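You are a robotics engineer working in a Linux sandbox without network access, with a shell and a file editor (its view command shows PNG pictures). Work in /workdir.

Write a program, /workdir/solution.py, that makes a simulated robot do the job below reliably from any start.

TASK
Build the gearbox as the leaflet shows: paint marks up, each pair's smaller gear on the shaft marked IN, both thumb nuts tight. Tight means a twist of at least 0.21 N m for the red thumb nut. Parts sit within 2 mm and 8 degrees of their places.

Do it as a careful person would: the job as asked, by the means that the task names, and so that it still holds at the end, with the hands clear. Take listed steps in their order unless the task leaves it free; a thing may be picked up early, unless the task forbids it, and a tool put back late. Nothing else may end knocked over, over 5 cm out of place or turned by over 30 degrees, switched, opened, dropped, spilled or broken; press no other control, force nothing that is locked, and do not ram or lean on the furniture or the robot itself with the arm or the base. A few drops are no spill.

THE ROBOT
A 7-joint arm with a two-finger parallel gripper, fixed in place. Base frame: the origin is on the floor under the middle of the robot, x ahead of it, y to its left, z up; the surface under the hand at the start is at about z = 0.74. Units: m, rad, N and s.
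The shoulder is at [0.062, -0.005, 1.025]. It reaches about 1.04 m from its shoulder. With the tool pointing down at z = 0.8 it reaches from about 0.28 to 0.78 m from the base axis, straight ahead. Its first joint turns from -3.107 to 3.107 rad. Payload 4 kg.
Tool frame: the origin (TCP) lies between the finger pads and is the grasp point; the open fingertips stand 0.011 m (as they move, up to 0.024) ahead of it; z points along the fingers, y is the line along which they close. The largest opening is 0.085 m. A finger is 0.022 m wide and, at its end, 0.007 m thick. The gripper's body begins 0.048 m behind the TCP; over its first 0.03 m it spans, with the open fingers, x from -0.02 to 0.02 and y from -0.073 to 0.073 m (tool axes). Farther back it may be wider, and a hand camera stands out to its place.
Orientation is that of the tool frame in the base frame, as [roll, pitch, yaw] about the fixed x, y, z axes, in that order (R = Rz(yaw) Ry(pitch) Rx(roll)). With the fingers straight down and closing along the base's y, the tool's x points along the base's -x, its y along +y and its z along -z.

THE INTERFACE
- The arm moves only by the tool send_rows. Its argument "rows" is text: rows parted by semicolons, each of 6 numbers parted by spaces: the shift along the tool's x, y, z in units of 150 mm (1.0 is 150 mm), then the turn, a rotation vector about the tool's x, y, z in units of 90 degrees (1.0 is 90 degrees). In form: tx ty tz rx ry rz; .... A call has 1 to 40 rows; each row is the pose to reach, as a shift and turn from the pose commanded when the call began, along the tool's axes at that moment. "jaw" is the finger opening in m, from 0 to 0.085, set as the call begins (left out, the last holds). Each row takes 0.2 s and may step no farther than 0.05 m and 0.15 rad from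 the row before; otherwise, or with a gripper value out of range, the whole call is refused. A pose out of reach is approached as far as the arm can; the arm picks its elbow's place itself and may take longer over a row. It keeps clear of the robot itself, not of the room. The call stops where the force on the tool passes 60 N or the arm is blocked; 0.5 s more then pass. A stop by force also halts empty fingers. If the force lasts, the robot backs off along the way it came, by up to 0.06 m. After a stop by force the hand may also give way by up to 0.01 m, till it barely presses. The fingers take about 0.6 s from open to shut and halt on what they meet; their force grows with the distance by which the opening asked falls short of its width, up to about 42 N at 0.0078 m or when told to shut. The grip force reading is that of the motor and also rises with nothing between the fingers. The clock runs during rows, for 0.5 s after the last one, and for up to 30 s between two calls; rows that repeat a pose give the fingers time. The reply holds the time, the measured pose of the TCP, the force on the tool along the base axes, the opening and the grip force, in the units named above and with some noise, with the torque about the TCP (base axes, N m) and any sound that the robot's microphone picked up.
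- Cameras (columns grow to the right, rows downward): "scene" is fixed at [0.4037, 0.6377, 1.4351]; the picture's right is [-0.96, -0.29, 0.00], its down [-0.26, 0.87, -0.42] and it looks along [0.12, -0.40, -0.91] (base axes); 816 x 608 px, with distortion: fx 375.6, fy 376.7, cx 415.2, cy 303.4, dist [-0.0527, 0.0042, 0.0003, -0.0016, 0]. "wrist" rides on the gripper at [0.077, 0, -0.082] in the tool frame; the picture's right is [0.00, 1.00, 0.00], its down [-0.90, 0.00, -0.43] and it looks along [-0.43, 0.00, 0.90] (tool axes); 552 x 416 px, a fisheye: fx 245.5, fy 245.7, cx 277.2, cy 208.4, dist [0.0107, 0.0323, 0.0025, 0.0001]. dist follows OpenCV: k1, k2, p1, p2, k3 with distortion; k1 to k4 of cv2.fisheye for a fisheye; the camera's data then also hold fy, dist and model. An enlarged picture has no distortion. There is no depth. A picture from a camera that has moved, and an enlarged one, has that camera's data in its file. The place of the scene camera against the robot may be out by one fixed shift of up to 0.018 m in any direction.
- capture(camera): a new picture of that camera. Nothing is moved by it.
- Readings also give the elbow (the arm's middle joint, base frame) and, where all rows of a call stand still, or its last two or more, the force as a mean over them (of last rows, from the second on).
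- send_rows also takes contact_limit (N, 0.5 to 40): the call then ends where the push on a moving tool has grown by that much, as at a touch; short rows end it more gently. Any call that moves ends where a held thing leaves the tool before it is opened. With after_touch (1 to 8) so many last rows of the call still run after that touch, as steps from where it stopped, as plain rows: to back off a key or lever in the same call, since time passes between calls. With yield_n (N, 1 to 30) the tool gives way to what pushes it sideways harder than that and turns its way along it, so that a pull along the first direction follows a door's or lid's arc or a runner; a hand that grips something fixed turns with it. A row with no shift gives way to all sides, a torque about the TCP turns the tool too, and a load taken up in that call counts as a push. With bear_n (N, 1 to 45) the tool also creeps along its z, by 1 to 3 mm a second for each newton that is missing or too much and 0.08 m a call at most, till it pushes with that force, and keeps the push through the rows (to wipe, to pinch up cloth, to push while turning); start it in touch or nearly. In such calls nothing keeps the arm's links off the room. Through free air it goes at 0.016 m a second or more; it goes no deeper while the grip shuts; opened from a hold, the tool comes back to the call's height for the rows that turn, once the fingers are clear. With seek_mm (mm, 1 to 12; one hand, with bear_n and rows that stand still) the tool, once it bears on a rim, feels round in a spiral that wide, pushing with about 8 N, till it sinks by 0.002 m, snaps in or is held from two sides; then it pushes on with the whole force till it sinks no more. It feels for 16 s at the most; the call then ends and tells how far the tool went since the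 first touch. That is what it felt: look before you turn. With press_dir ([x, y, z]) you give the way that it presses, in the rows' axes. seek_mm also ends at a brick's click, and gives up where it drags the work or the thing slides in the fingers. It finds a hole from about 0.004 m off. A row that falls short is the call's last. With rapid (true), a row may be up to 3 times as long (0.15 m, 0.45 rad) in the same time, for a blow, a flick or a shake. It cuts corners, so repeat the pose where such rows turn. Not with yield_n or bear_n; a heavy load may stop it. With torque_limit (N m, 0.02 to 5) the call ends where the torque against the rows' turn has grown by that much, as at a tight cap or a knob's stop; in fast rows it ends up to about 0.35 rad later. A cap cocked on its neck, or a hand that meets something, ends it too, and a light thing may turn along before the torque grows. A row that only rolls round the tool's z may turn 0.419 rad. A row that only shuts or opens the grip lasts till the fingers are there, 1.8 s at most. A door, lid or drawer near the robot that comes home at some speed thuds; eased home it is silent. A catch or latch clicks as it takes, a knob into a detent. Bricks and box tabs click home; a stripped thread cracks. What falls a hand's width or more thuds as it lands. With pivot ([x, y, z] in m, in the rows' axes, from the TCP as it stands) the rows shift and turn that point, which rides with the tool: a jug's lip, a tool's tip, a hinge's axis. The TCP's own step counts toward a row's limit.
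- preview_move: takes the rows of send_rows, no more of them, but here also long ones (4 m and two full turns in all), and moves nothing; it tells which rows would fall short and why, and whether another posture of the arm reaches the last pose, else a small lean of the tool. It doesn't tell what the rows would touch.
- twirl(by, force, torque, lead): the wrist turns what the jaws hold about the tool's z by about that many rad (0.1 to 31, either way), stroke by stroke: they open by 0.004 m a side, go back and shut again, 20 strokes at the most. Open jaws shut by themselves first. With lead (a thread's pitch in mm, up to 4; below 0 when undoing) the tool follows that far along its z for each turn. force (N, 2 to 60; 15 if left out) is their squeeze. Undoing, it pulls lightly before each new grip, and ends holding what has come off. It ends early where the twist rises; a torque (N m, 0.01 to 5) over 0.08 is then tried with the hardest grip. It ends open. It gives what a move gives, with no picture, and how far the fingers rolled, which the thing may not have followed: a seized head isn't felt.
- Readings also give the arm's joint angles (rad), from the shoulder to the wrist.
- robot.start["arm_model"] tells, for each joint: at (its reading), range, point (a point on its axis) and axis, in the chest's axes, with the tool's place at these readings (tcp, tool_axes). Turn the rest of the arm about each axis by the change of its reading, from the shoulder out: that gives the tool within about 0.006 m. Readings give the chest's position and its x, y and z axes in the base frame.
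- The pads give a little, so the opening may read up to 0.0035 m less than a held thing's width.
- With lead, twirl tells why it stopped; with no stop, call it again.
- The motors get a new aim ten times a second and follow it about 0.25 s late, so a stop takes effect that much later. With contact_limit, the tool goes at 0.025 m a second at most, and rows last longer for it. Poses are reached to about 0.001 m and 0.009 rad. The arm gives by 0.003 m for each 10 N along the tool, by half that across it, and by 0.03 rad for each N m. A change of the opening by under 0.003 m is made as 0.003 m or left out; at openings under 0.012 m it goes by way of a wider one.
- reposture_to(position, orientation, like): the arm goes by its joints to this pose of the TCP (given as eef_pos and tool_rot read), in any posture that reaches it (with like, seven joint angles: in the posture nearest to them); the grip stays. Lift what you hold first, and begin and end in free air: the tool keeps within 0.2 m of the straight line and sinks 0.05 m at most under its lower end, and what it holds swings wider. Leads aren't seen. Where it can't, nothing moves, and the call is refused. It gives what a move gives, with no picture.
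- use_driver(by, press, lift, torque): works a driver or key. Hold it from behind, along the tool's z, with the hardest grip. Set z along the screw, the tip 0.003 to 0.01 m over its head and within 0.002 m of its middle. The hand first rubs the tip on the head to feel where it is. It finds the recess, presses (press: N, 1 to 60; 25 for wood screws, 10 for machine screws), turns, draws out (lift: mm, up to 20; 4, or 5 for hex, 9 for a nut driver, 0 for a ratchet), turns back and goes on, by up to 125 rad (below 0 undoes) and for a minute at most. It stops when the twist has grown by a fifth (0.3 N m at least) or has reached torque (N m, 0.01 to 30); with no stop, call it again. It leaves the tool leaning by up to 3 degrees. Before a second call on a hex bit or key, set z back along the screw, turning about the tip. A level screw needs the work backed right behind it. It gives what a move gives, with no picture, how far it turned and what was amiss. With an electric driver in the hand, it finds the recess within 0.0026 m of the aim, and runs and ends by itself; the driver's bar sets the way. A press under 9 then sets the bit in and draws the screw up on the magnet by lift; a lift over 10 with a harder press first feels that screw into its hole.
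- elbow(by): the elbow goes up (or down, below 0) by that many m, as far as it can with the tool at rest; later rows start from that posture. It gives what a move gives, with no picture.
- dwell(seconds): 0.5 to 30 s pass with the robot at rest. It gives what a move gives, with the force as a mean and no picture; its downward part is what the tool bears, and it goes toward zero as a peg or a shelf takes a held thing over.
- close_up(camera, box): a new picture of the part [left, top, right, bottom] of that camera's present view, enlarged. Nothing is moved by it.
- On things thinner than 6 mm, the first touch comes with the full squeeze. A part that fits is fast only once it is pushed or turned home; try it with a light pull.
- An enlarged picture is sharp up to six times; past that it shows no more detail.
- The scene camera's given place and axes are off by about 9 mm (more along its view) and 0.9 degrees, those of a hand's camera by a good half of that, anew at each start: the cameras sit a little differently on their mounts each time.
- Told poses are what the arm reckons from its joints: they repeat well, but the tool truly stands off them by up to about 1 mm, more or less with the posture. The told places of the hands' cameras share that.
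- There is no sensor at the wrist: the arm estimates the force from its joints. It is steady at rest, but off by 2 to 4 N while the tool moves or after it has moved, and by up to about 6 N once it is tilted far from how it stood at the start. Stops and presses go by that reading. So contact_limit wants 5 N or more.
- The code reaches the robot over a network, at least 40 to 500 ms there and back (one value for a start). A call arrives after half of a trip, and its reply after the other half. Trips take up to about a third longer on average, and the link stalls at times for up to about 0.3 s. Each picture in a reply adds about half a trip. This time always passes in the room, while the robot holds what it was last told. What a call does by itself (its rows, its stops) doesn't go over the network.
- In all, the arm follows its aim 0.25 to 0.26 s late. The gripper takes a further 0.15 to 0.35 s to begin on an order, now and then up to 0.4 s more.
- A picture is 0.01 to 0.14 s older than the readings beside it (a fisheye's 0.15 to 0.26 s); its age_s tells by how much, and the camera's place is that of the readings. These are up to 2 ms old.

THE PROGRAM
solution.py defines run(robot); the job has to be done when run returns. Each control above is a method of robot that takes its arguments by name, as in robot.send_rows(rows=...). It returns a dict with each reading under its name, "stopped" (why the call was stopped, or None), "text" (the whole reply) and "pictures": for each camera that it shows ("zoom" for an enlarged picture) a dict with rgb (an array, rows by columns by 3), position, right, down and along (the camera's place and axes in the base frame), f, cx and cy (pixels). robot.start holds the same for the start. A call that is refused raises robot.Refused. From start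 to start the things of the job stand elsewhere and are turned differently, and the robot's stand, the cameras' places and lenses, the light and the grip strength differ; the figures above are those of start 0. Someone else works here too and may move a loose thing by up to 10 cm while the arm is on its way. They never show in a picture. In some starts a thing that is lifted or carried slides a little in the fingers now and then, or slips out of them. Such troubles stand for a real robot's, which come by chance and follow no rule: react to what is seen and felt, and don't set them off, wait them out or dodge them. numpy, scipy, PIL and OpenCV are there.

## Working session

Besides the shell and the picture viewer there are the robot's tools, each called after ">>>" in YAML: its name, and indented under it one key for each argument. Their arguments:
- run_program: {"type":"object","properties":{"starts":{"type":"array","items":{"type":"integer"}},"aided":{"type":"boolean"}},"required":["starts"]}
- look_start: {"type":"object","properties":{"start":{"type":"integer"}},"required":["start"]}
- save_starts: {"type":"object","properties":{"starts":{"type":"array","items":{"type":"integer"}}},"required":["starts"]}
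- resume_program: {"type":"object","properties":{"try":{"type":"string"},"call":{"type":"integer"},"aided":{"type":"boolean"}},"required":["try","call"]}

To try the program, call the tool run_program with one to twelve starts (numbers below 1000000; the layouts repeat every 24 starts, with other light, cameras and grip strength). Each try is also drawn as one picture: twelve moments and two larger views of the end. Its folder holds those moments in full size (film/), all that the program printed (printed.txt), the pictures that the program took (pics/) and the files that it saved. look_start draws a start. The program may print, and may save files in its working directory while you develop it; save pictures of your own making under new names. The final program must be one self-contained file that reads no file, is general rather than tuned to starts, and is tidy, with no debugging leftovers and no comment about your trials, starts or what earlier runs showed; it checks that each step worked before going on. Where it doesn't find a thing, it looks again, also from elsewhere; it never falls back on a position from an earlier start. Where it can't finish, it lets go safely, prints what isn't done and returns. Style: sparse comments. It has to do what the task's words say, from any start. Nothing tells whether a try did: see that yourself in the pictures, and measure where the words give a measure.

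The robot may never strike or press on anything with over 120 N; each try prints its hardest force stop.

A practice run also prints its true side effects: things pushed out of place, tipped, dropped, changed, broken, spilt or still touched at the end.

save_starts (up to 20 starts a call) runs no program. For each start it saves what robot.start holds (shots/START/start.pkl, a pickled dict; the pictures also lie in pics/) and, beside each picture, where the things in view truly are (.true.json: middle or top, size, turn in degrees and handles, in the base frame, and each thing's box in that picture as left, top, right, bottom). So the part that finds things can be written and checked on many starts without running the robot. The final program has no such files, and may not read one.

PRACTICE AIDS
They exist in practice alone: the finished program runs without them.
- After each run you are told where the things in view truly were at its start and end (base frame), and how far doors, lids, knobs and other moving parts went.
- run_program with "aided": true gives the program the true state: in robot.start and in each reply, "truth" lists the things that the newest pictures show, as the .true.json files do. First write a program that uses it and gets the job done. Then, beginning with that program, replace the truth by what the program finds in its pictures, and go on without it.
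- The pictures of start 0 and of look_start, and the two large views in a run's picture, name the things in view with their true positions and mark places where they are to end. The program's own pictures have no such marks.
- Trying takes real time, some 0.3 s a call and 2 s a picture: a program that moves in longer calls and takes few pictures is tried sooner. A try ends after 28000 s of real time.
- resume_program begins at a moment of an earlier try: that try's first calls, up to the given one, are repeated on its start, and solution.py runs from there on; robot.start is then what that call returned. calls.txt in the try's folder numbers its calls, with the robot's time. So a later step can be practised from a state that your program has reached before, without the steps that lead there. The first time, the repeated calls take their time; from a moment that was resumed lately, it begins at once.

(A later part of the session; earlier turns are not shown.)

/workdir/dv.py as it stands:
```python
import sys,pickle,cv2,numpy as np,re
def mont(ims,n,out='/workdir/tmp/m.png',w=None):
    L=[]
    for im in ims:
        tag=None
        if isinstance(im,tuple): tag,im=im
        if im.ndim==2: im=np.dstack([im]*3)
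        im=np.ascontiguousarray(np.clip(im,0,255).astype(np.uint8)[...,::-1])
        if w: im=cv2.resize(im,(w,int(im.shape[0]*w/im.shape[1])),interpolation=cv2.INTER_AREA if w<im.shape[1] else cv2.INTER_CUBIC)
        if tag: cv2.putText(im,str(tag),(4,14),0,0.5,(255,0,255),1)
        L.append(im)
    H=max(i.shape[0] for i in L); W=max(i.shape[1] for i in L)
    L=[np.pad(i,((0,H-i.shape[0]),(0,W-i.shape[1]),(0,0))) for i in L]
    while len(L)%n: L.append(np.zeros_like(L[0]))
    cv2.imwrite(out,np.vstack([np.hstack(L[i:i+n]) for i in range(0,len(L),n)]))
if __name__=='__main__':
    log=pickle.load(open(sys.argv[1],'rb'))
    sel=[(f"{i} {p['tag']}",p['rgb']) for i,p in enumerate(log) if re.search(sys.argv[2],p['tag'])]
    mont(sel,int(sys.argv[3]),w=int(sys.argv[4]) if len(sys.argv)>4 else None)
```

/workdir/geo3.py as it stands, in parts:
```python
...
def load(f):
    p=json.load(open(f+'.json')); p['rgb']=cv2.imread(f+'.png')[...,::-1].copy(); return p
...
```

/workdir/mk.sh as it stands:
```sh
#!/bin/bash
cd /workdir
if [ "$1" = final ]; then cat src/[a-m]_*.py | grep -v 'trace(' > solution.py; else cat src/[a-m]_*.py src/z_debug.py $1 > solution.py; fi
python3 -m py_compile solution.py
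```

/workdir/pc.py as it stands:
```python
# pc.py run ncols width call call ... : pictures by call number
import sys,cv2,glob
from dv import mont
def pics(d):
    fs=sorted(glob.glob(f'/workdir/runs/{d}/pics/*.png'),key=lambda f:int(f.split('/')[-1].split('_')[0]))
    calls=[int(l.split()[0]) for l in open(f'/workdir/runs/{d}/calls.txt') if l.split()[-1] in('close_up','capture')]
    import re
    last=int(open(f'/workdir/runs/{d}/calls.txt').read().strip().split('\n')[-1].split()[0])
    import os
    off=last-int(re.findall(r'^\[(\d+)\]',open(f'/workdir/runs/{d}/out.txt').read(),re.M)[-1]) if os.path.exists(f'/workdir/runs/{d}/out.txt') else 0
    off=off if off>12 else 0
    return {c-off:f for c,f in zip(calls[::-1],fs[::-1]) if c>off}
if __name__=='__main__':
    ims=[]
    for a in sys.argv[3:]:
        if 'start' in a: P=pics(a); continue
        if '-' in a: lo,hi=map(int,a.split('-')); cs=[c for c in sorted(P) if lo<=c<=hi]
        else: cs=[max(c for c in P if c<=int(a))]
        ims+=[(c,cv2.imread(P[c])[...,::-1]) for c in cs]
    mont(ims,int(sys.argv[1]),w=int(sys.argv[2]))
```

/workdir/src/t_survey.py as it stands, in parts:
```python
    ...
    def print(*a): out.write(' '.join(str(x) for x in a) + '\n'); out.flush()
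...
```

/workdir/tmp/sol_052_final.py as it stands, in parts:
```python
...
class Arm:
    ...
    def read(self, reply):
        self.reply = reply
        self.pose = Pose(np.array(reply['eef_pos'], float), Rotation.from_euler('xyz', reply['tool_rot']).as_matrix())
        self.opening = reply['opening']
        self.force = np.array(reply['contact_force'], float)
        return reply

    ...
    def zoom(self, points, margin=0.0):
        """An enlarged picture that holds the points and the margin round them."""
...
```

View /workdir/tmp/m.png

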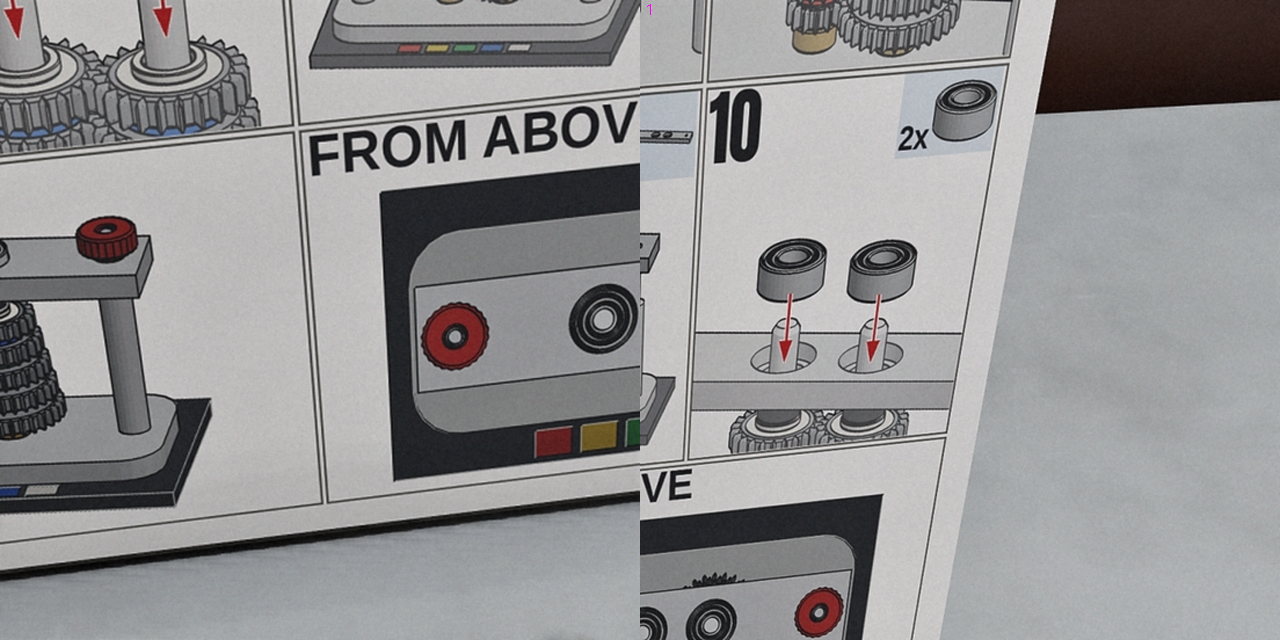

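```bash
cd /workdir && ./mk.sh final && cmp solution.py tmp/sol_052_final.py && echo same
```

```text
same
```

>>> run_program:
  starts: [90,91,92,93,94,95,96,97,98,99,100,101]
  aided: false

```text
start 90: the program ran to its end; ended at 1283 s after 498 calls; force stops 0; side effects: none; picture: runs/066_start90/film.png
truly, at the start (base frame, m): gearbox end plate middle [0.598, 0.346, 0.806], turned -33.0 degrees; bronze bush middle [0.633, 0.103, 0.748], turned -45.0 degrees; bronze bush middle [0.716, 0.14, 0.748], turned -106.0 degrees; small red marked gear middle [0.314, 0.421, 0.75], turned -45.0 degrees; large red marked gear middle [0.341, 0.624, 0.75], turned -45.0 degrees; small yellow marked gear middle [0.178, 0.442, 0.746], turned 51.0 degrees; large yellow marked gear middle [0.41, 0.439, 0.75], turned -45.0 degrees; small green marked gear middle [0.36, 0.375, 0.75], turned -45.0 degrees; large green marked gear middle [0.297, 0.535, 0.75], turned -16.0 degrees; small blue marked gear middle [0.132, 0.504, 0.746], turned 138.0 degrees; large blue marked gear middle [0.45, 0.616, 0.746], turned -141.0 degrees; white marked gear middle [0.163, 0.564, 0.746], turned 60.0 degrees; white marked gear middle [0.481, 0.5, 0.75], turned 38.0 degrees; black spacer middle [0.675, 0.06, 0.75], turned -45.0 degrees; black spacer middle [0.817, 0.067, 0.75], turned -159.0 degrees; bearing plate middle [0.836, 0.159, 0.759], turned 149.0 degrees
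truly, at the end (base frame, m): gearbox end plate middle [0.598, 0.346, 0.806], turned -33.0 degrees; small red marked gear middle [0.582, 0.357, 0.779], turned -38.0 degrees; large red marked gear middle [0.615, 0.335, 0.779], turned -74.0 degrees; small yellow marked gear middle [0.582, 0.357, 0.791], turned 7.0 degrees; large yellow marked gear middle [0.615, 0.335, 0.791], turned -35.0 degrees; small green marked gear middle [0.582, 0.357, 0.803], turned -30.0 degrees; large green marked gear middle [0.615, 0.335, 0.803], turned 1.0 degrees; small blue marked gear middle [0.582, 0.357, 0.815], turned 104.0 degrees; large blue marked gear middle [0.615, 0.336, 0.815], turned 131.0 degrees; white marked gear middle [0.615, 0.336, 0.827], turned 76.0 degrees; white marked gear middle [0.582, 0.357, 0.827], turned -20.0 degrees; bearing plate middle [0.598, 0.346, 0.852], turned 147.0 degrees; small ball bearing middle [0.615, 0.335, 0.857], turned -48.0 degrees; small ball bearing middle [0.582, 0.357, 0.857], turned -75.0 degrees; red thumb nut middle [0.667, 0.302, 0.865], turned -69.0 degrees; red thumb nut middle [0.53, 0.391, 0.865], turned -149.0 degrees

start 91: the program ran to its end; ended at 1247 s after 397 calls; force stops 0; side effects: none; picture: runs/066_start91/film.png
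truly, at the start (base frame, m): gearbox end plate middle [0.498, 0.305, 0.806], turned -39.0 degrees; bronze bush middle [0.527, 0.067, 0.748], turned -45.0 degrees; bronze bush middle [0.609, 0.046, 0.748], turned 135.0 degrees; small red marked gear middle [0.099, 0.369, 0.746], turned -147.0 degrees; large red marked gear middle [0.235, 0.588, 0.75], turned -45.0 degrees; small yellow marked gear middle [0.15, 0.446, 0.75], turned 90.0 degrees; large yellow marked gear middle [0.304, 0.403, 0.75], turned -45.0 degrees; small green marked gear middle [0.254, 0.34, 0.75], turned -45.0 degrees; large green marked gear middle [0.236, 0.478, 0.75], turned 2.0 degrees; small blue marked gear middle [0.151, 0.323, 0.746], turned -93.0 degrees; large blue marked gear middle [0.306, 0.647, 0.746], turned 112.0 degrees; white marked gear middle [0.123, 0.592, 0.746], turned -83.0 degrees; white marked gear middle [0.349, 0.499, 0.75], turned 60.0 degrees; black spacer middle [0.569, 0.025, 0.75], turned -45.0 degrees; black spacer middle [0.72, 0.006, 0.75], turned 144.0 degrees; bearing plate middle [0.7, 0.113, 0.758], turned -45.0 degrees
truly, at the end (base frame, m): gearbox end plate middle [0.498, 0.305, 0.806], turned -39.0 degrees; large red marked gear middle [0.513, 0.293, 0.779], turned 1.0 degrees; large yellow marked gear middle [0.513, 0.293, 0.791], turned -35.0 degrees; large green marked gear middle [0.513, 0.292, 0.803], turned 8.0 degrees; large blue marked gear middle [0.513, 0.292, 0.815], turned 125.0 degrees; white marked gear middle [0.513, 0.293, 0.827], turned -85.0 degrees; white marked gear middle [0.482, 0.317, 0.827], turned -35.0 degrees; bearing plate middle [0.498, 0.305, 0.852], turned -39.0 degrees; small ball bearing middle [0.483,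 0.318, 0.857], turned -55.0 degrees; small ball bearing middle [0.513, 0.293, 0.857], turned -29.0 degrees; red thumb nut middle [0.434, 0.357, 0.865], turned -80.0 degrees; red thumb nut middle [0.562, 0.253, 0.865], turned -134.0 degrees; gearbox leaflet middle [0.65, 0.467, 0.873], turned -45.0 degrees; blue gearbox tray middle [0.647, 0.06, 0.747], turned -45.0 degrees

start 92: the program ran to its end; ended at 1181 s after 411 calls; force stops 0; side effects: none; picture: runs/066_start92/film.png
truly, at the start (base frame, m): gearbox end plate middle [0.589, 0.329, 0.806], turned -44.0 degrees; bronze bush middle [0.633, 0.103, 0.748], turned -45.0 degrees; bronze bush middle [0.652, 0.133, 0.748], turned 160.0 degrees; small red marked gear middle [0.202, 0.41, 0.746], turned -65.0 degrees; large red marked gear middle [0.441, 0.643, 0.746], turned -170.0 degrees; small yellow marked gear middle [0.247, 0.503, 0.75], turned -101.0 degrees; large yellow marked gear middle [0.41, 0.439, 0.75], turned -45.0 degrees; small green marked gear middle [0.36, 0.375, 0.75], turned -45.0 degrees; large green marked gear middle [0.312, 0.538, 0.75], turned 127.0 degrees; small blue marked gear middle [0.29, 0.419, 0.75], turned -84.0 degrees; large blue marked gear middle [0.348, 0.603, 0.75], turned 21.0 degrees; white marked gear middle [0.136, 0.54, 0.746], turned 153.0 degrees; white marked gear middle [0.468, 0.497, 0.75], turned -45.0 degrees; black spacer middle [0.675, 0.06, 0.75], turned -45.0 degrees; black spacer middle [0.705, 0.181, 0.75], turned 48.0 degrees; bearing plate middle [0.806, 0.149, 0.758], turned -45.0 degrees
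truly, at the end (base frame, m): gearbox end plate middle [0.589, 0.329, 0.806], turned -43.0 degrees; small red marked gear middle [0.575, 0.343, 0.779], turned -61.0 degrees; large red marked gear middle [0.604, 0.315, 0.779], turned 77.0 degrees; small yellow marked gear middle [0.575, 0.343, 0.791], turned -100.0 degrees; large yellow marked gear middle [0.604, 0.315, 0.791], turned -43.0 degrees; small green marked gear middle [0.574, 0.343, 0.803], turned -47.0 degrees; large green marked gear middle [0.603, 0.315, 0.803], turned 116.0 degrees; small blue marked gear middle [0.575, 0.342, 0.815], turned 172.0 degrees; large blue marked gear middle [0.604, 0.315, 0.815], turned 24.0 degrees; white marked gear middle [0.603, 0.315, 0.827], turned 139.0 degrees; white marked gear middle [0.575, 0.343, 0.827], turned -39.0 degrees; bearing plate middle [0.589, 0.329, 0.852], turned -43.0 degrees; small ball bearing middle [0.575, 0.342, 0.857], turned -60.0 degrees; small ball bearing middle [0.603, 0.315, 0.857], turned -177.0 degrees; red thumb nut middle [0.53, 0.385, 0.865], turned -84.0 degrees; red thumb nut middle [0.649, 0.272, 0.865], turned 8.0 degrees

start 93: the program ran to its end; ended at 1258 s after 456 calls; force stops 0; side effects: none; picture: runs/066_start93/film.png
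truly, at the start (base frame, m): gearbox end plate middle [0.605, 0.269, 0.806], turned -55.0 degrees; bronze bush middle [0.633, 0.032, 0.748], turned -45.0 degrees; bronze bush middle [0.679, 0.078, 0.748], turned -45.0 degrees; small red marked gear middle [0.295, 0.328, 0.75], turned -118.0 degrees; large red marked gear middle [0.418, 0.592, 0.746], turned -85.0 degrees; small yellow marked gear middle [0.161, 0.386, 0.746], turned 145.0 degrees; large yellow marked gear middle [0.41, 0.368, 0.75], turned -45.0 degrees; small green marked gear middle [0.361, 0.304, 0.75], turned -45.0 degrees; large green marked gear middle [0.11, 0.442, 0.746], turned 112.0 degrees; small blue marked gear middle [0.223, 0.422, 0.75], turned 161.0 degrees; large blue marked gear middle [0.428, 0.475, 0.75], turned -112.0 degrees; white marked gear middle [0.203, 0.537, 0.746], turned -130.0 degrees; white marked gear middle [0.498, 0.407, 0.75], turned 48.0 degrees; black spacer middle [0.675, -0.01, 0.75], turned -45.0 degrees; black spacer middle [0.796, -0.073, 0.75], turned -5.0 degrees; bearing plate middle [0.806, 0.078, 0.758], turned -45.0 degrees
truly, at the end (base frame, m): gearbox end plate middle [0.604, 0.269, 0.806], turned -55.0 degrees; large red marked gear middle [0.616, 0.253, 0.779], turned -28.0 degrees; large yellow marked gear middle [0.616, 0.253, 0.791], turned -27.0 degrees; large green marked gear middle [0.616, 0.253, 0.803], turned 97.0 degrees; bearing plate middle [0.605, 0.269, 0.852], turned -55.0 degrees; small ball bearing middle [0.616, 0.253, 0.857], turned -69.0 degrees; small ball bearing middle [0.593, 0.285, 0.857], turned -168.0 degrees; red thumb nut middle [0.558, 0.337, 0.865], turned -87.0 degrees; red thumb nut middle [0.651,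 0.202, 0.865], turned 92.0 degrees; blue gearbox tray middle [0.753, 0.025, 0.747], turned -45.0 degrees; gearbox leaflet middle [0.729, 0.49, 0.873], turned -47.0 degrees

start 94: the program ran to its end; ended at 1228 s after 462 calls; force stops 0; side effects: none; picture: runs/066_start94/film.png
truly, at the start (base frame, m): gearbox end plate middle [0.647, 0.236, 0.806], turned -49.0 degrees; bronze bush middle [0.668, -0.003, 0.748], turned -45.0 degrees; bronze bush middle [0.752, 0.063, 0.748], turned 162.0 degrees; small red marked gear middle [0.3, 0.368, 0.75], turned 31.0 degrees; large red marked gear middle [0.406, 0.491, 0.75], turned 35.0 degrees; small yellow marked gear middle [0.245, 0.296, 0.746], turned 105.0 degrees; large yellow marked gear middle [0.445, 0.333, 0.75], turned -45.0 degrees; small green marked gear middle [0.396, 0.269, 0.75], turned -45.0 degrees; large green marked gear middle [0.318, 0.441, 0.75], turned -110.0 degrees; small blue marked gear middle [0.305, 0.247, 0.746], turned -67.0 degrees; large blue marked gear middle [0.51, 0.541, 0.746], turned 154.0 degrees; white marked gear middle [0.382, 0.396, 0.75], turned -45.0 degrees; white marked gear middle [0.503, 0.391, 0.75], turned -45.0 degrees; black spacer middle [0.711, -0.046, 0.75], turned -45.0 degrees; black spacer middle [0.833, -0.082, 0.75], turned 99.0 degrees; bearing plate middle [0.861, 0.065, 0.759], turned -82.0 degrees
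truly, at the end (base frame, m): gearbox end plate middle [0.647, 0.236, 0.806], turned -49.0 degrees; large red marked gear middle [0.66, 0.221, 0.779], turned 89.0 degrees; large yellow marked gear middle [0.66, 0.221, 0.791], turned -48.0 degrees; large green marked gear middle [0.66, 0.221, 0.803], turned -105.0 degrees; bearing plate middle [0.647, 0.236, 0.852], turned -49.0 degrees; small ball bearing middle [0.66, 0.221, 0.857], turned -64.0 degrees; small ball bearing middle [0.634, 0.251, 0.857], turned -32.0 degrees; red thumb nut middle [0.593, 0.297, 0.865], turned -82.0 degrees; red thumb nut middle [0.701, 0.174, 0.865], turned 37.0 degrees; gearbox leaflet middle [0.802, 0.414, 0.873], turned -46.0 degrees; blue gearbox tray middle [0.788, -0.01, 0.747], turned -45.0 degrees

start 95: the program ran to its end; ended at 1293 s after 500 calls; force stops 0; side effects: none; picture: runs/066_start95/film.png
truly, at the start (base frame, m): gearbox end plate middle [0.625, 0.224, 0.806], turned -38.0 degrees; bronze bush middle [0.668, -0.003, 0.748], turned -45.0 degrees; bronze bush middle [0.714, 0.043, 0.748], turned -45.0 degrees; small red marked gear middle [0.237, 0.301, 0.746], turned 52.0 degrees; large red marked gear middle [0.376, 0.518, 0.75], turned -45.0 degrees; small yellow marked gear middle [0.261, 0.517, 0.746], turned -162.0 degrees; large yellow marked gear middle [0.445, 0.333, 0.75], turned -45.0 degrees; small green marked gear middle [0.396, 0.269, 0.75], turned -45.0 degrees; large green marked gear middle [0.354, 0.415, 0.75], turned -58.0 degrees; small blue marked gear middle [0.333, 0.333, 0.75], turned -54.0 degrees; large blue marked gear middle [0.463, 0.572, 0.746], turned 74.0 degrees; white marked gear middle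 [0.165, 0.417, 0.746], turned 20.0 degrees; white marked gear middle [0.503, 0.391, 0.75], turned -45.0 degrees; black spacer middle [0.711, -0.046, 0.75], turned -45.0 degrees; black spacer middle [0.791, 0.007, 0.75], turned 15.0 degrees; bearing plate middle [0.899, 0.1, 0.757], turned 31.0 degrees
truly, at the end (base frame, m): gearbox end plate middle [0.625, 0.223, 0.806], turned -38.0 degrees; small red marked gear middle [0.609, 0.235, 0.779], turned 32.0 degrees; large red marked gear middle [0.64, 0.211, 0.779], turned -79.0 degrees; small yellow marked gear middle [0.609, 0.235, 0.791], turned -160.0 degrees; large yellow marked gear middle [0.64, 0.211, 0.791], turned -41.0 degrees; small green marked gear middle [0.609, 0.235, 0.803], turned -39.0 degrees; large green marked gear middle [0.64, 0.211, 0.803], turned -58.0 degrees; small blue marked gear middle [0.609, 0.235, 0.815], turned -63.0 degrees; large blue marked gear middle [0.64, 0.211, 0.815], turned 63.0 degrees; white marked gear middle [0.609, 0.235, 0.827], turned 1.0 degrees; white marked gear middle [0.64, 0.211, 0.827], turned -32.0 degrees; bearing plate middle [0.625, 0.223, 0.852], turned -38.0 degrees; small ball bearing middle [0.609, 0.235, 0.857], turned -68.0 degrees; small ball bearing middle [0.64, 0.211, 0.857], turned 147.0 degrees; red thumb nut middle [0.56, 0.273, 0.865], turned -89.0 degrees; red thumb nut middle [0.689, 0.173, 0.865], turned 70.0 degrees

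start 96: the program ran to its end; ended at 1165 s after 394 calls; force stops 0; side effects: none; picture: runs/066_start96/film.png
truly, at the start (base frame, m): gearbox end plate middle [0.544, 0.297, 0.806], turned -50.0 degrees; bronze bush middle [0.597, 0.067, 0.748], turned -45.0 degrees; bronze bush middle [0.706, 0.032, 0.748], turned -135.0 degrees; small red marked gear middle [0.239, 0.319, 0.746], turned 107.0 degrees; large red marked gear middle [0.317, 0.598, 0.75], turned -127.0 degrees; small yellow marked gear middle [0.107, 0.508, 0.746], turned 72.0 degrees; large yellow marked gear middle [0.375, 0.403, 0.75], turned -45.0 degrees; small green marked gear middle [0.325, 0.34, 0.75], turned -45.0 degrees; large green marked gear middle [0.249, 0.522, 0.75], turned 8.0 degrees; small blue marked gear middle [0.273, 0.385, 0.75], turned 123.0 degrees; large blue marked gear middle [0.384, 0.634, 0.746], turned -139.0 degrees; white marked gear middle [0.311, 0.467, 0.75], turned -45.0 degrees; white marked gear middle [0.502, 0.506, 0.746], turned -30.0 degrees; black spacer middle [0.64, 0.025, 0.75], turned -45.0 degrees; black spacer middle [0.782, -0.028, 0.75], turned 149.0 degrees; bearing plate middle [0.776, 0.13, 0.758], turned -44.0 degrees
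truly, at the end (base frame, m): gearbox end plate middle [0.544, 0.297, 0.806], turned -50.0 degrees; small red marked gear middle [0.531, 0.312, 0.779], turned 27.0 degrees; large red marked gear middle [0.556, 0.282, 0.779], turned 125.0 degrees; small yellow marked gear middle [0.531, 0.312, 0.791], turned 59.0 degrees; large yellow marked gear middle [0.556, 0.282, 0.791], turned -55.0 degrees; small green marked gear middle [0.531, 0.312, 0.803], turned -48.0 degrees; large green marked gear middle [0.557, 0.282, 0.803], turned 14.0 degrees; small blue marked gear middle [0.531, 0.312, 0.815], turned 122.0 degrees; large blue marked gear middle [0.556, 0.282, 0.815], turned -80.0 degrees; white marked gear middle [0.531, 0.312, 0.827], turned -46.0 degrees; white marked gear middle [0.557, 0.282, 0.827], turned 23.0 degrees; bearing plate middle [0.544, 0.297, 0.852], turned -50.0 degrees; small ball bearing middle [0.531, 0.312, 0.857], turned -62.0 degrees; small ball bearing middle [0.557, 0.282, 0.857], turned 86.0 degrees; red thumb nut middle [0.597, 0.235, 0.865], turned -82.0 degrees; red thumb nut middle [0.491, 0.359, 0.865], turned -50.0 degrees

start 97: the program ran to its end; ended at 1141 s after 439 calls; force stops 0; side effects: none; picture: runs/066_start97/film.png
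truly, at the start (base frame, m): gearbox end plate middle [0.568, 0.261, 0.806], turned -45.0 degrees; bronze bush middle [0.633, 0.032, 0.748], turned -45.0 degrees; bronze bush middle [0.67, 0.055, 0.748], turned -112.0 degrees; small red marked gear middle [0.29, 0.337, 0.75], turned 131.0 degrees; large red marked gear middle [0.341, 0.553, 0.75], turned -45.0 degrees; small yellow marked gear middle [0.261, 0.426, 0.75], turned 10.0 degrees; large yellow marked gear middle [0.41, 0.368, 0.75], turned -45.0 degrees; small green marked gear middle [0.361, 0.304, 0.75], turned -45.0 degrees; large green marked gear middle [0.163, 0.39, 0.746], turned -98.0 degrees; small blue marked gear middle [0.217, 0.326, 0.746], turned -25.0 degrees; large blue marked gear middle [0.404, 0.489, 0.75], turned -45.0 degrees; white marked gear middle [0.225, 0.603, 0.746], turned -147.0 degrees; white marked gear middle [0.498, 0.424, 0.75], turned 148.0 degrees; black spacer middle [0.675, -0.01, 0.75], turned -45.0 degrees; black spacer middle [0.769, -0.033, 0.75], turned -44.0 degrees; bearing plate middle [0.855, 0.129, 0.758], turned 44.0 degrees
truly, at the end (base frame, m): gearbox end plate middle [0.568, 0.261, 0.806], turned -45.0 degrees; large red marked gear middle [0.582, 0.247, 0.779], turned 0.0 degrees; small yellow marked gear middle [0.555, 0.275, 0.791], turned 12.0 degrees; large yellow marked gear middle [0.583, 0.247, 0.791], turned -71.0 degrees; small green marked gear middle [0.554, 0.275, 0.803], turned -45.0 degrees; large green marked gear middle [0.582, 0.247, 0.803], turned 157.0 degrees; small blue marked gear middle [0.554, 0.275, 0.815], turned -86.0 degrees; large blue marked gear middle [0.583, 0.247, 0.815], turned -47.0 degrees; white marked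 gear middle [0.582, 0.247, 0.827], turned 67.0 degrees; white marked gear middle [0.555, 0.275, 0.827], turned -151.0 degrees; bearing plate middle [0.568, 0.261, 0.852], turned 135.0 degrees; small ball bearing middle [0.554, 0.275, 0.857], turned -56.0 degrees; small ball bearing middle [0.583, 0.247, 0.857], turned 0.0 degrees; red thumb nut middle [0.51, 0.319, 0.865], turned -81.0 degrees; red thumb nut middle [0.627, 0.203, 0.865], turned 87.0 degrees; gearbox leaflet middle [0.749, 0.445, 0.873], turned -44.0 degrees

start 98: the program ran to its end; ended at 1227 s after 458 calls; force stops 0; side effects: none; picture: runs/066_start98/film.png
truly, at the start (base frame, m): gearbox end plate middle [0.483, 0.301, 0.806], turned -47.0 degrees; bronze bush middle [0.532, 0.068, 0.748], turned -45.0 degrees; bronze bush middle [0.579, 0.114, 0.748], turned -45.0 degrees; small red marked gear middle [0.096, 0.379, 0.746], turned 57.0 degrees; large red marked gear middle [0.321, 0.66, 0.746], turned 22.0 degrees; small yellow marked gear middle [0.204, 0.367, 0.75], turned 24.0 degrees; large yellow marked gear middle [0.304, 0.403, 0.75], turned -45.0 degrees; small green marked gear middle [0.254, 0.34, 0.75], turned -45.0 degrees; large green marked gear middle [0.177, 0.53, 0.75], turned -45.0 degrees; small blue marked gear middle [0.109, 0.45, 0.75], turned -14.0 degrees; large blue marked gear middle [0.27, 0.567, 0.75], turned -92.0 degrees; white marked gear middle [0.044, 0.521, 0.746], turned 124.0 degrees; white marked gear middle [0.36, 0.485, 0.75], turned 163.0 degrees; black spacer middle [0.575, 0.025, 0.75], turned -45.0 degrees; black spacer middle [0.711, -0.021, 0.75], turned 169.0 degrees; bearing plate middle [0.749, 0.169,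 0.755], turned -44.0 degrees
truly, at the end (base frame, m): gearbox end plate middle [0.483, 0.3, 0.806], turned -47.0 degrees; large red marked gear middle [0.496, 0.286, 0.779], turned 35.0 degrees; large yellow marked gear middle [0.496, 0.286, 0.791], turned -54.0 degrees; large green marked gear middle [0.496, 0.286, 0.803], turned -32.0 degrees; large blue marked gear middle [0.496, 0.286, 0.815], turned 139.0 degrees; bearing plate middle [0.483, 0.301, 0.852], turned -47.0 degrees; small ball bearing middle [0.496, 0.286, 0.857], turned -59.0 degrees; small ball bearing middle [0.469, 0.315, 0.857], turned -123.0 degrees; red thumb nut middle [0.426, 0.36, 0.865], turned -80.0 degrees; red thumb nut middle [0.539, 0.241, 0.865], turned 84.0 degrees; gearbox leaflet middle [0.66, 0.484, 0.873], turned -47.0 degrees; blue gearbox tray middle [0.652, 0.06, 0.747], turned -45.0 degrees

start 99: the program ran to its end; ended at 1152 s after 406 calls; force stops 0; side effects: none; picture: runs/066_start99/film.png
truly, at the start (base frame, m): gearbox end plate middle [0.555, 0.369, 0.806], turned -50.0 degrees; bronze bush middle [0.597, 0.138, 0.748], turned -45.0 degrees; bronze bush middle [0.762, 0.083, 0.748], turned 161.0 degrees; small red marked gear middle [0.262, 0.475, 0.75], turned -141.0 degrees; large red marked gear middle [0.417, 0.66, 0.746], turned 130.0 degrees; small yellow marked gear middle [0.103, 0.538, 0.746], turned -87.0 degrees; large yellow marked gear middle [0.375, 0.474, 0.75], turned -45.0 degrees; small green marked gear middle [0.325, 0.41, 0.75], turned -45.0 degrees; large green marked gear middle [0.176, 0.452, 0.746], turned 173.0 degrees; small blue marked gear middle [0.305, 0.543, 0.75], turned -36.0 degrees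; large blue marked gear middle [0.369, 0.596, 0.75], turned -45.0 degrees; white marked gear middle [0.239, 0.599, 0.75], turned -77.0 degrees; white marked gear middle [0.46, 0.52, 0.75], turned 73.0 degrees; black spacer middle [0.64, 0.096, 0.75], turned -45.0 degrees; black spacer middle [0.844, 0.084, 0.75], turned 49.0 degrees; bearing plate middle [0.771, 0.184, 0.758], turned -45.0 degrees
truly, at the end (base frame, m): gearbox end plate middle [0.554, 0.368, 0.806], turned -51.0 degrees; small red marked gear middle [0.541, 0.383, 0.779], turned -133.0 degrees; large red marked gear middle [0.567, 0.353, 0.779], turned -172.0 degrees; small yellow marked gear middle [0.542, 0.384, 0.791], turned -175.0 degrees; large yellow marked gear middle [0.567, 0.353, 0.791], turned -48.0 degrees; small green marked gear middle [0.542, 0.383, 0.803], turned -49.0 degrees; large green marked gear middle [0.567, 0.352, 0.803], turned 78.0 degrees; small blue marked gear middle [0.542, 0.383, 0.815], turned -33.0 degrees; large blue marked gear middle [0.566, 0.353, 0.815], turned -44.0 degrees; white marked gear middle [0.542, 0.384, 0.827], turned -69.0 degrees; white marked gear middle [0.567, 0.352, 0.827], turned 90.0 degrees; bearing plate middle [0.554, 0.368, 0.852], turned -51.0 degrees; small ball bearing middle [0.542, 0.383, 0.857], turned -57.0 degrees; small ball bearing middle [0.567, 0.353, 0.857], turned -153.0 degrees; red thumb nut middle [0.503, 0.432, 0.865], turned -85.0 degrees; red thumb nut middle [0.606, 0.304, 0.865], turned 31.0 degrees

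start 100: the program ran to its end; ended at 1400 s after 438 calls; force stops 0; side effects: none; picture: runs/066_start100/film.png
truly, at the start (base frame, m): gearbox end plate middle [0.613, 0.303, 0.806], turned -47.0 degrees; bronze bush middle [0.668, 0.067, 0.748], turned -45.0 degrees; bronze bush middle [0.787, 0.014, 0.748], turned -154.0 degrees; small red marked gear middle [0.347, 0.37, 0.75], turned -151.0 degrees; large red marked gear middle [0.502, 0.611, 0.746], turned -84.0 degrees; small yellow marked gear middle [0.206, 0.409, 0.746], turned -123.0 degrees; large yellow marked gear middle [0.445, 0.403, 0.75], turned -45.0 degrees; small green marked gear middle [0.396, 0.34, 0.75], turned -45.0 degrees; large green marked gear middle [0.318, 0.53, 0.75], turned -45.0 degrees; small blue marked gear middle [0.286, 0.419, 0.75], turned -90.0 degrees; large blue marked gear middle [0.418, 0.55, 0.75], turned 87.0 degrees; white marked gear middle [0.274, 0.336, 0.746], turned -71.0 degrees; white marked gear middle [0.517, 0.438, 0.75], turned -134.0 degrees; black spacer middle [0.711, 0.025, 0.75], turned -45.0 degrees; black spacer middle [0.783, 0.086, 0.75], turned 89.0 degrees; bearing plate middle [0.841, 0.113, 0.758], turned -45.0 degrees
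truly, at the end (base frame, m): gearbox end plate middle [0.613, 0.303, 0.806], turned -47.0 degrees; bronze bush middle [0.6, 0.318, 0.768], turned -50.0 degrees; small red marked gear middle [0.6, 0.318, 0.779], turned -108.0 degrees; large red marked gear middle [0.626, 0.289, 0.779], turned -26.0 degrees; small yellow marked gear middle [0.6, 0.318, 0.791], turned -81.0 degrees; large yellow marked gear middle [0.627, 0.289, 0.791], turned -48.0 degrees; small green marked gear middle [0.6, 0.318, 0.803], turned -47.0 degrees; large green marked gear middle [0.626, 0.289, 0.803], turned -41.0 degrees; large blue marked gear middle [0.627, 0.289, 0.815], turned 126.0 degrees; bearing plate middle [0.613, 0.303, 0.852], turned -47.0 degrees; small ball bearing middle [0.626, 0.289, 0.857], turned -58.0 degrees; small ball bearing middle [0.6, 0.318, 0.857], turned 177.0 degrees; red thumb nut middle [0.557, 0.364, 0.865], turned -88.0 degrees; red thumb nut middle [0.669, 0.243, 0.865], turned -49.0 degrees; gearbox leaflet middle [0.792, 0.486, 0.873], turned -46.0 degrees; blue gearbox tray middle [0.788, 0.06, 0.747], turned -45.0 degrees

start 101: the program ran to its end; ended at 1176 s after 483 calls; force stops 0; side effects: none; picture: runs/066_start101/film.png
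truly, at the start (base frame, m): gearbox end plate middle [0.597, 0.352, 0.806], turned -52.0 degrees; bronze bush middle [0.633, 0.103, 0.748], turned -45.0 degrees; bronze bush middle [0.679, 0.149, 0.748], turned -45.0 degrees; small red marked gear middle [0.262, 0.446, 0.75], turned -10.0 degrees; large red marked gear middle [0.341, 0.624, 0.75], turned -45.0 degrees; small yellow marked gear middle [0.148, 0.461, 0.746], turned 148.0 degrees; large yellow marked gear middle [0.41, 0.439, 0.75], turned -45.0 degrees; small green marked gear middle [0.36, 0.375, 0.75], turned -45.0 degrees; large green marked gear middle [0.246, 0.557, 0.75], turned 84.0 degrees; small blue marked gear middle [0.249, 0.375, 0.746], turned 53.0 degrees; large blue marked gear middle [0.463, 0.631, 0.746], turned 75.0 degrees; white marked gear middle [0.346, 0.502, 0.75], turned -45.0 degrees; white marked gear middle [0.468, 0.497, 0.75], turned -45.0 degrees; black spacer middle [0.675, 0.06, 0.75], turned -45.0 degrees; black spacer middle [0.91, -0.035, 0.746], turned -110.0 degrees; bearing plate middle [0.806, 0.149, 0.758], turned -45.0 degrees
truly, at the end (base frame, m): gearbox end plate middle [0.597, 0.352, 0.806], turned -52.0 degrees; large red marked gear middle [0.61, 0.336, 0.779], turned 0.0 degrees; large yellow marked gear middle [0.609, 0.336, 0.791], turned -29.0 degrees; large green marked gear middle [0.609, 0.336, 0.803], turned 141.0 degrees; large blue marked gear middle [0.609, 0.336, 0.815], turned 113.0 degrees; bearing plate middle [0.597, 0.352, 0.852], turned -52.0 degrees; small ball bearing middle [0.585, 0.367, 0.857], turned -61.0 degrees; small ball bearing middle [0.609, 0.336, 0.857], turned -93.0 degrees; red thumb nut middle [0.546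, 0.416, 0.865], turned -81.0 degrees; red thumb nut middle [0.648, 0.287, 0.865], turned -41.0 degrees; gearbox leaflet middle [0.774, 0.486, 0.873], turned -45.0 degrees; blue gearbox tray middle [0.753, 0.096, 0.747], turned -45.0 degrees
```

```bash
cd /workdir; cat > stages.py <<'E'
import sys,glob,json,cv2,numpy as np
B={90:(.598,.346,-33),91:(.498,.305,-39),92:(.589,.329,-43),93:(.604,.269,-55),94:(.647,.236,-49),95:(.625,.223,-38),96:(.544,.297,-50),97:(.568,.261,-45),98:(.483,.3,-47),99:(.554,.368,-51),100:(.613,.303,-47),101:(.597,.352,-52)}
rows=[]
for s,(bx,by,yaw) in B.items():
    ex=np.array([np.cos(np.radians(yaw)),np.sin(np.radians(yaw)),0]); ey=np.array([-ex[1],ex[0],0]); c=np.array([bx,by,.752])
    ims=[]
    for f in sorted(glob.glob(f'runs/066_start{s}/pics/*zoom.json'),key=lambda f:int(f.split('/')[-1].split('_')[0])):
        j=json.load(open(f)); p=np.array(j['position']); R=np.array([j['right'],j['down'],j['along']])
        if not 1.1<p[2]<1.2 or np.hypot(*(p-(c-.02*ey))[:2])>.02: continue
        u,v=np.meshgrid(np.linspace(-.05,.055,150),np.linspace(.035,-.035,100))
        q=(c+u[...,None]*ex+v[...,None]*ey+[0,0,.05]-p)@R.T
        uv=(q[...,:2]/q[...,2:]*j['f']+[j['cx'],j['cy']]).astype(np.float32)
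        im=cv2.remap(cv2.imread(f[:-4]+'png'),uv,None,cv2.INTER_LINEAR)
        if ims and np.mean(np.abs(cv2.blur(im,(5,5)).astype(int)-cv2.blur(ims[-1],(5,5))).max(2)>30)<.004: ims[-1]=im; continue
        ims.append(im)
    ims=[cv2.resize(i,(96,64),interpolation=cv2.INTER_AREA) for i in ims][:21]
    row=np.hstack(ims+[ims[0]*0]*(21-len(ims))); cv2.putText(row,str(s),(2,12),0,.45,(255,0,255)); rows.append(row)
cv2.imwrite('tmp/m.png',np.vstack(rows))
E
python3 stages.py; python3 - <<'E'
import glob
for d in sorted(glob.glob('/workdir/runs/052_*')+glob.glob('/workdir/runs/066_*'),key=lambda d:int(d.split('start')[1])):
    L=[l.split() for l in open(d+'/calls.txt')]
    t=[(int(a[0]),float(a[1])) for a,b in zip(L,L[1:]) if a[-1]==b[-1]=='close_up']
    print(d.split('/')[-1],[c for c,_ in t], repr(open(d+'/printed.txt').read().strip()))
E
cmp solution.py tmp/sol_052_final.py && echo final in place
```

```text
052_start78 [149, 200, 236] ''
052_start79 [87, 164, 220, 239] ''
052_start80 [] ''
052_start81 [57, 406] ''
052_start82 [86, 254] 'Not done: no white gear was found'
052_start83 [] ''
052_start84 [] ''
052_start85 [] ''
052_start86 [330, 489, 514, 545, 566, 587, 608, 629, 650, 671, 692] ''
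052_start87 [] ''
052_start88 [] ''
052_start89 [] ''
066_start90 [207, 229, 248, 267, 305] ''
066_start91 [] ''
066_start92 [] ''
066_start93 [244, 266] ''
066_start94 [342] ''
066_start95 [399, 418, 440] ''
066_start96 [] ''
066_start97 [] ''
066_start98 [190] ''
066_start99 [] ''
066_start100 [] ''
066_start101 [166] ''
final in place
```

View /workdir/tmp/m.png

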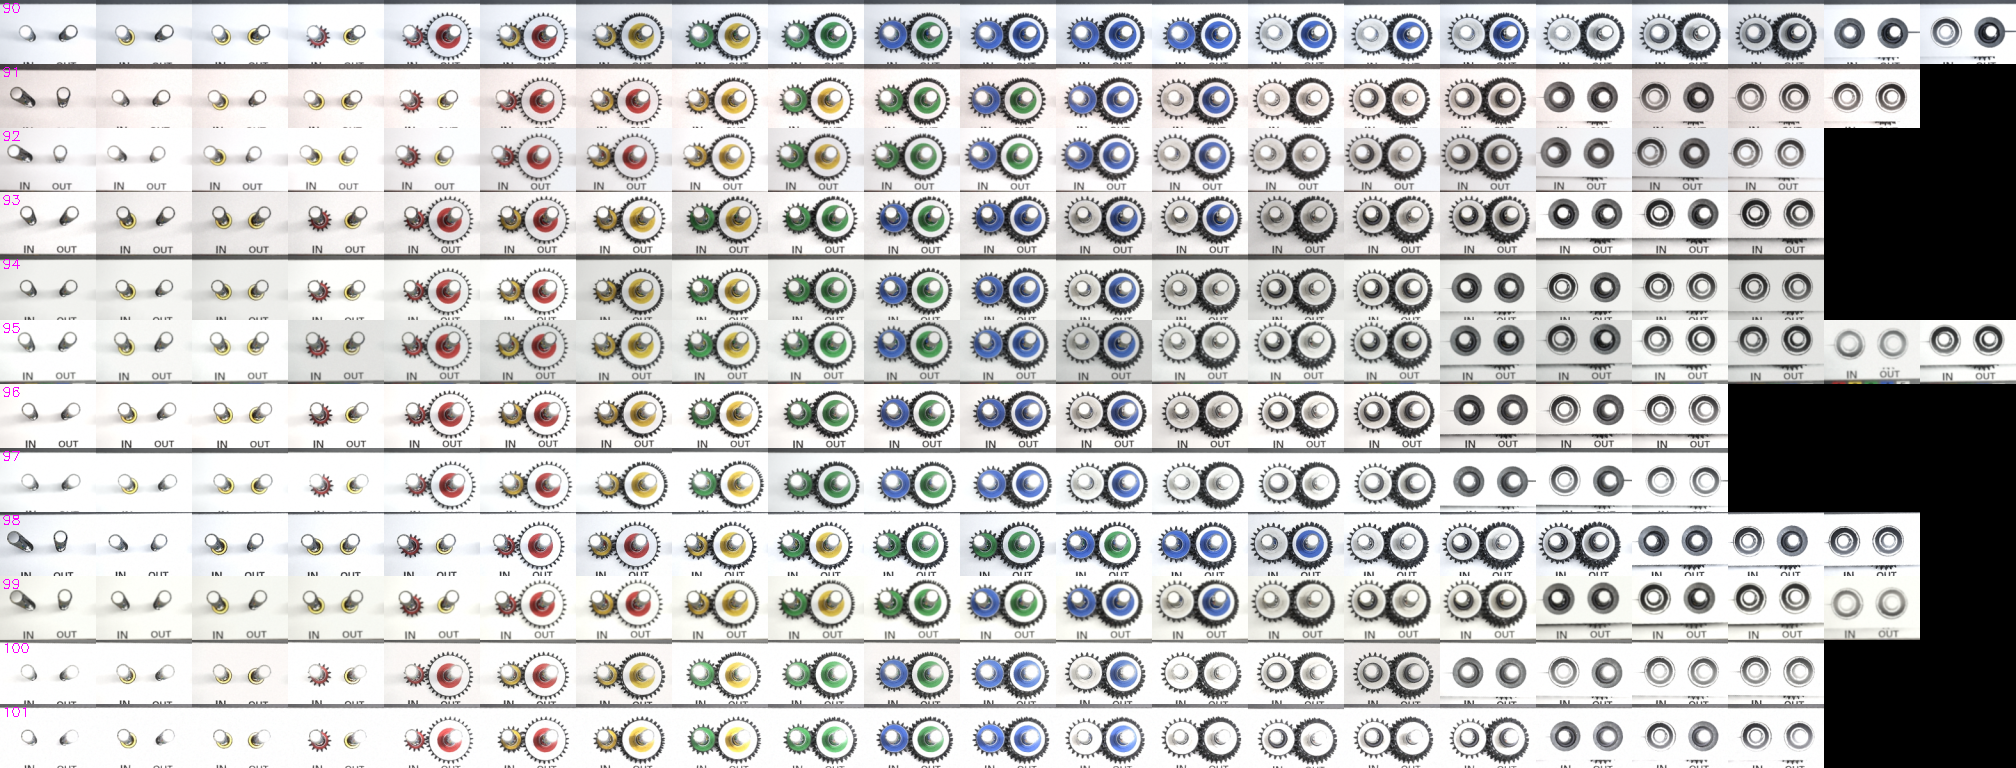

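```bash
cd /workdir && python3 pc.py 7 190 052_start86 478 488 494-505 520-540 551-560 593-602 677-686 698-753; python3 -c "
import cv2; print(cv2.imread('tmp/m.png').shape)"
```

```text
(1330, 1330, 3)
```

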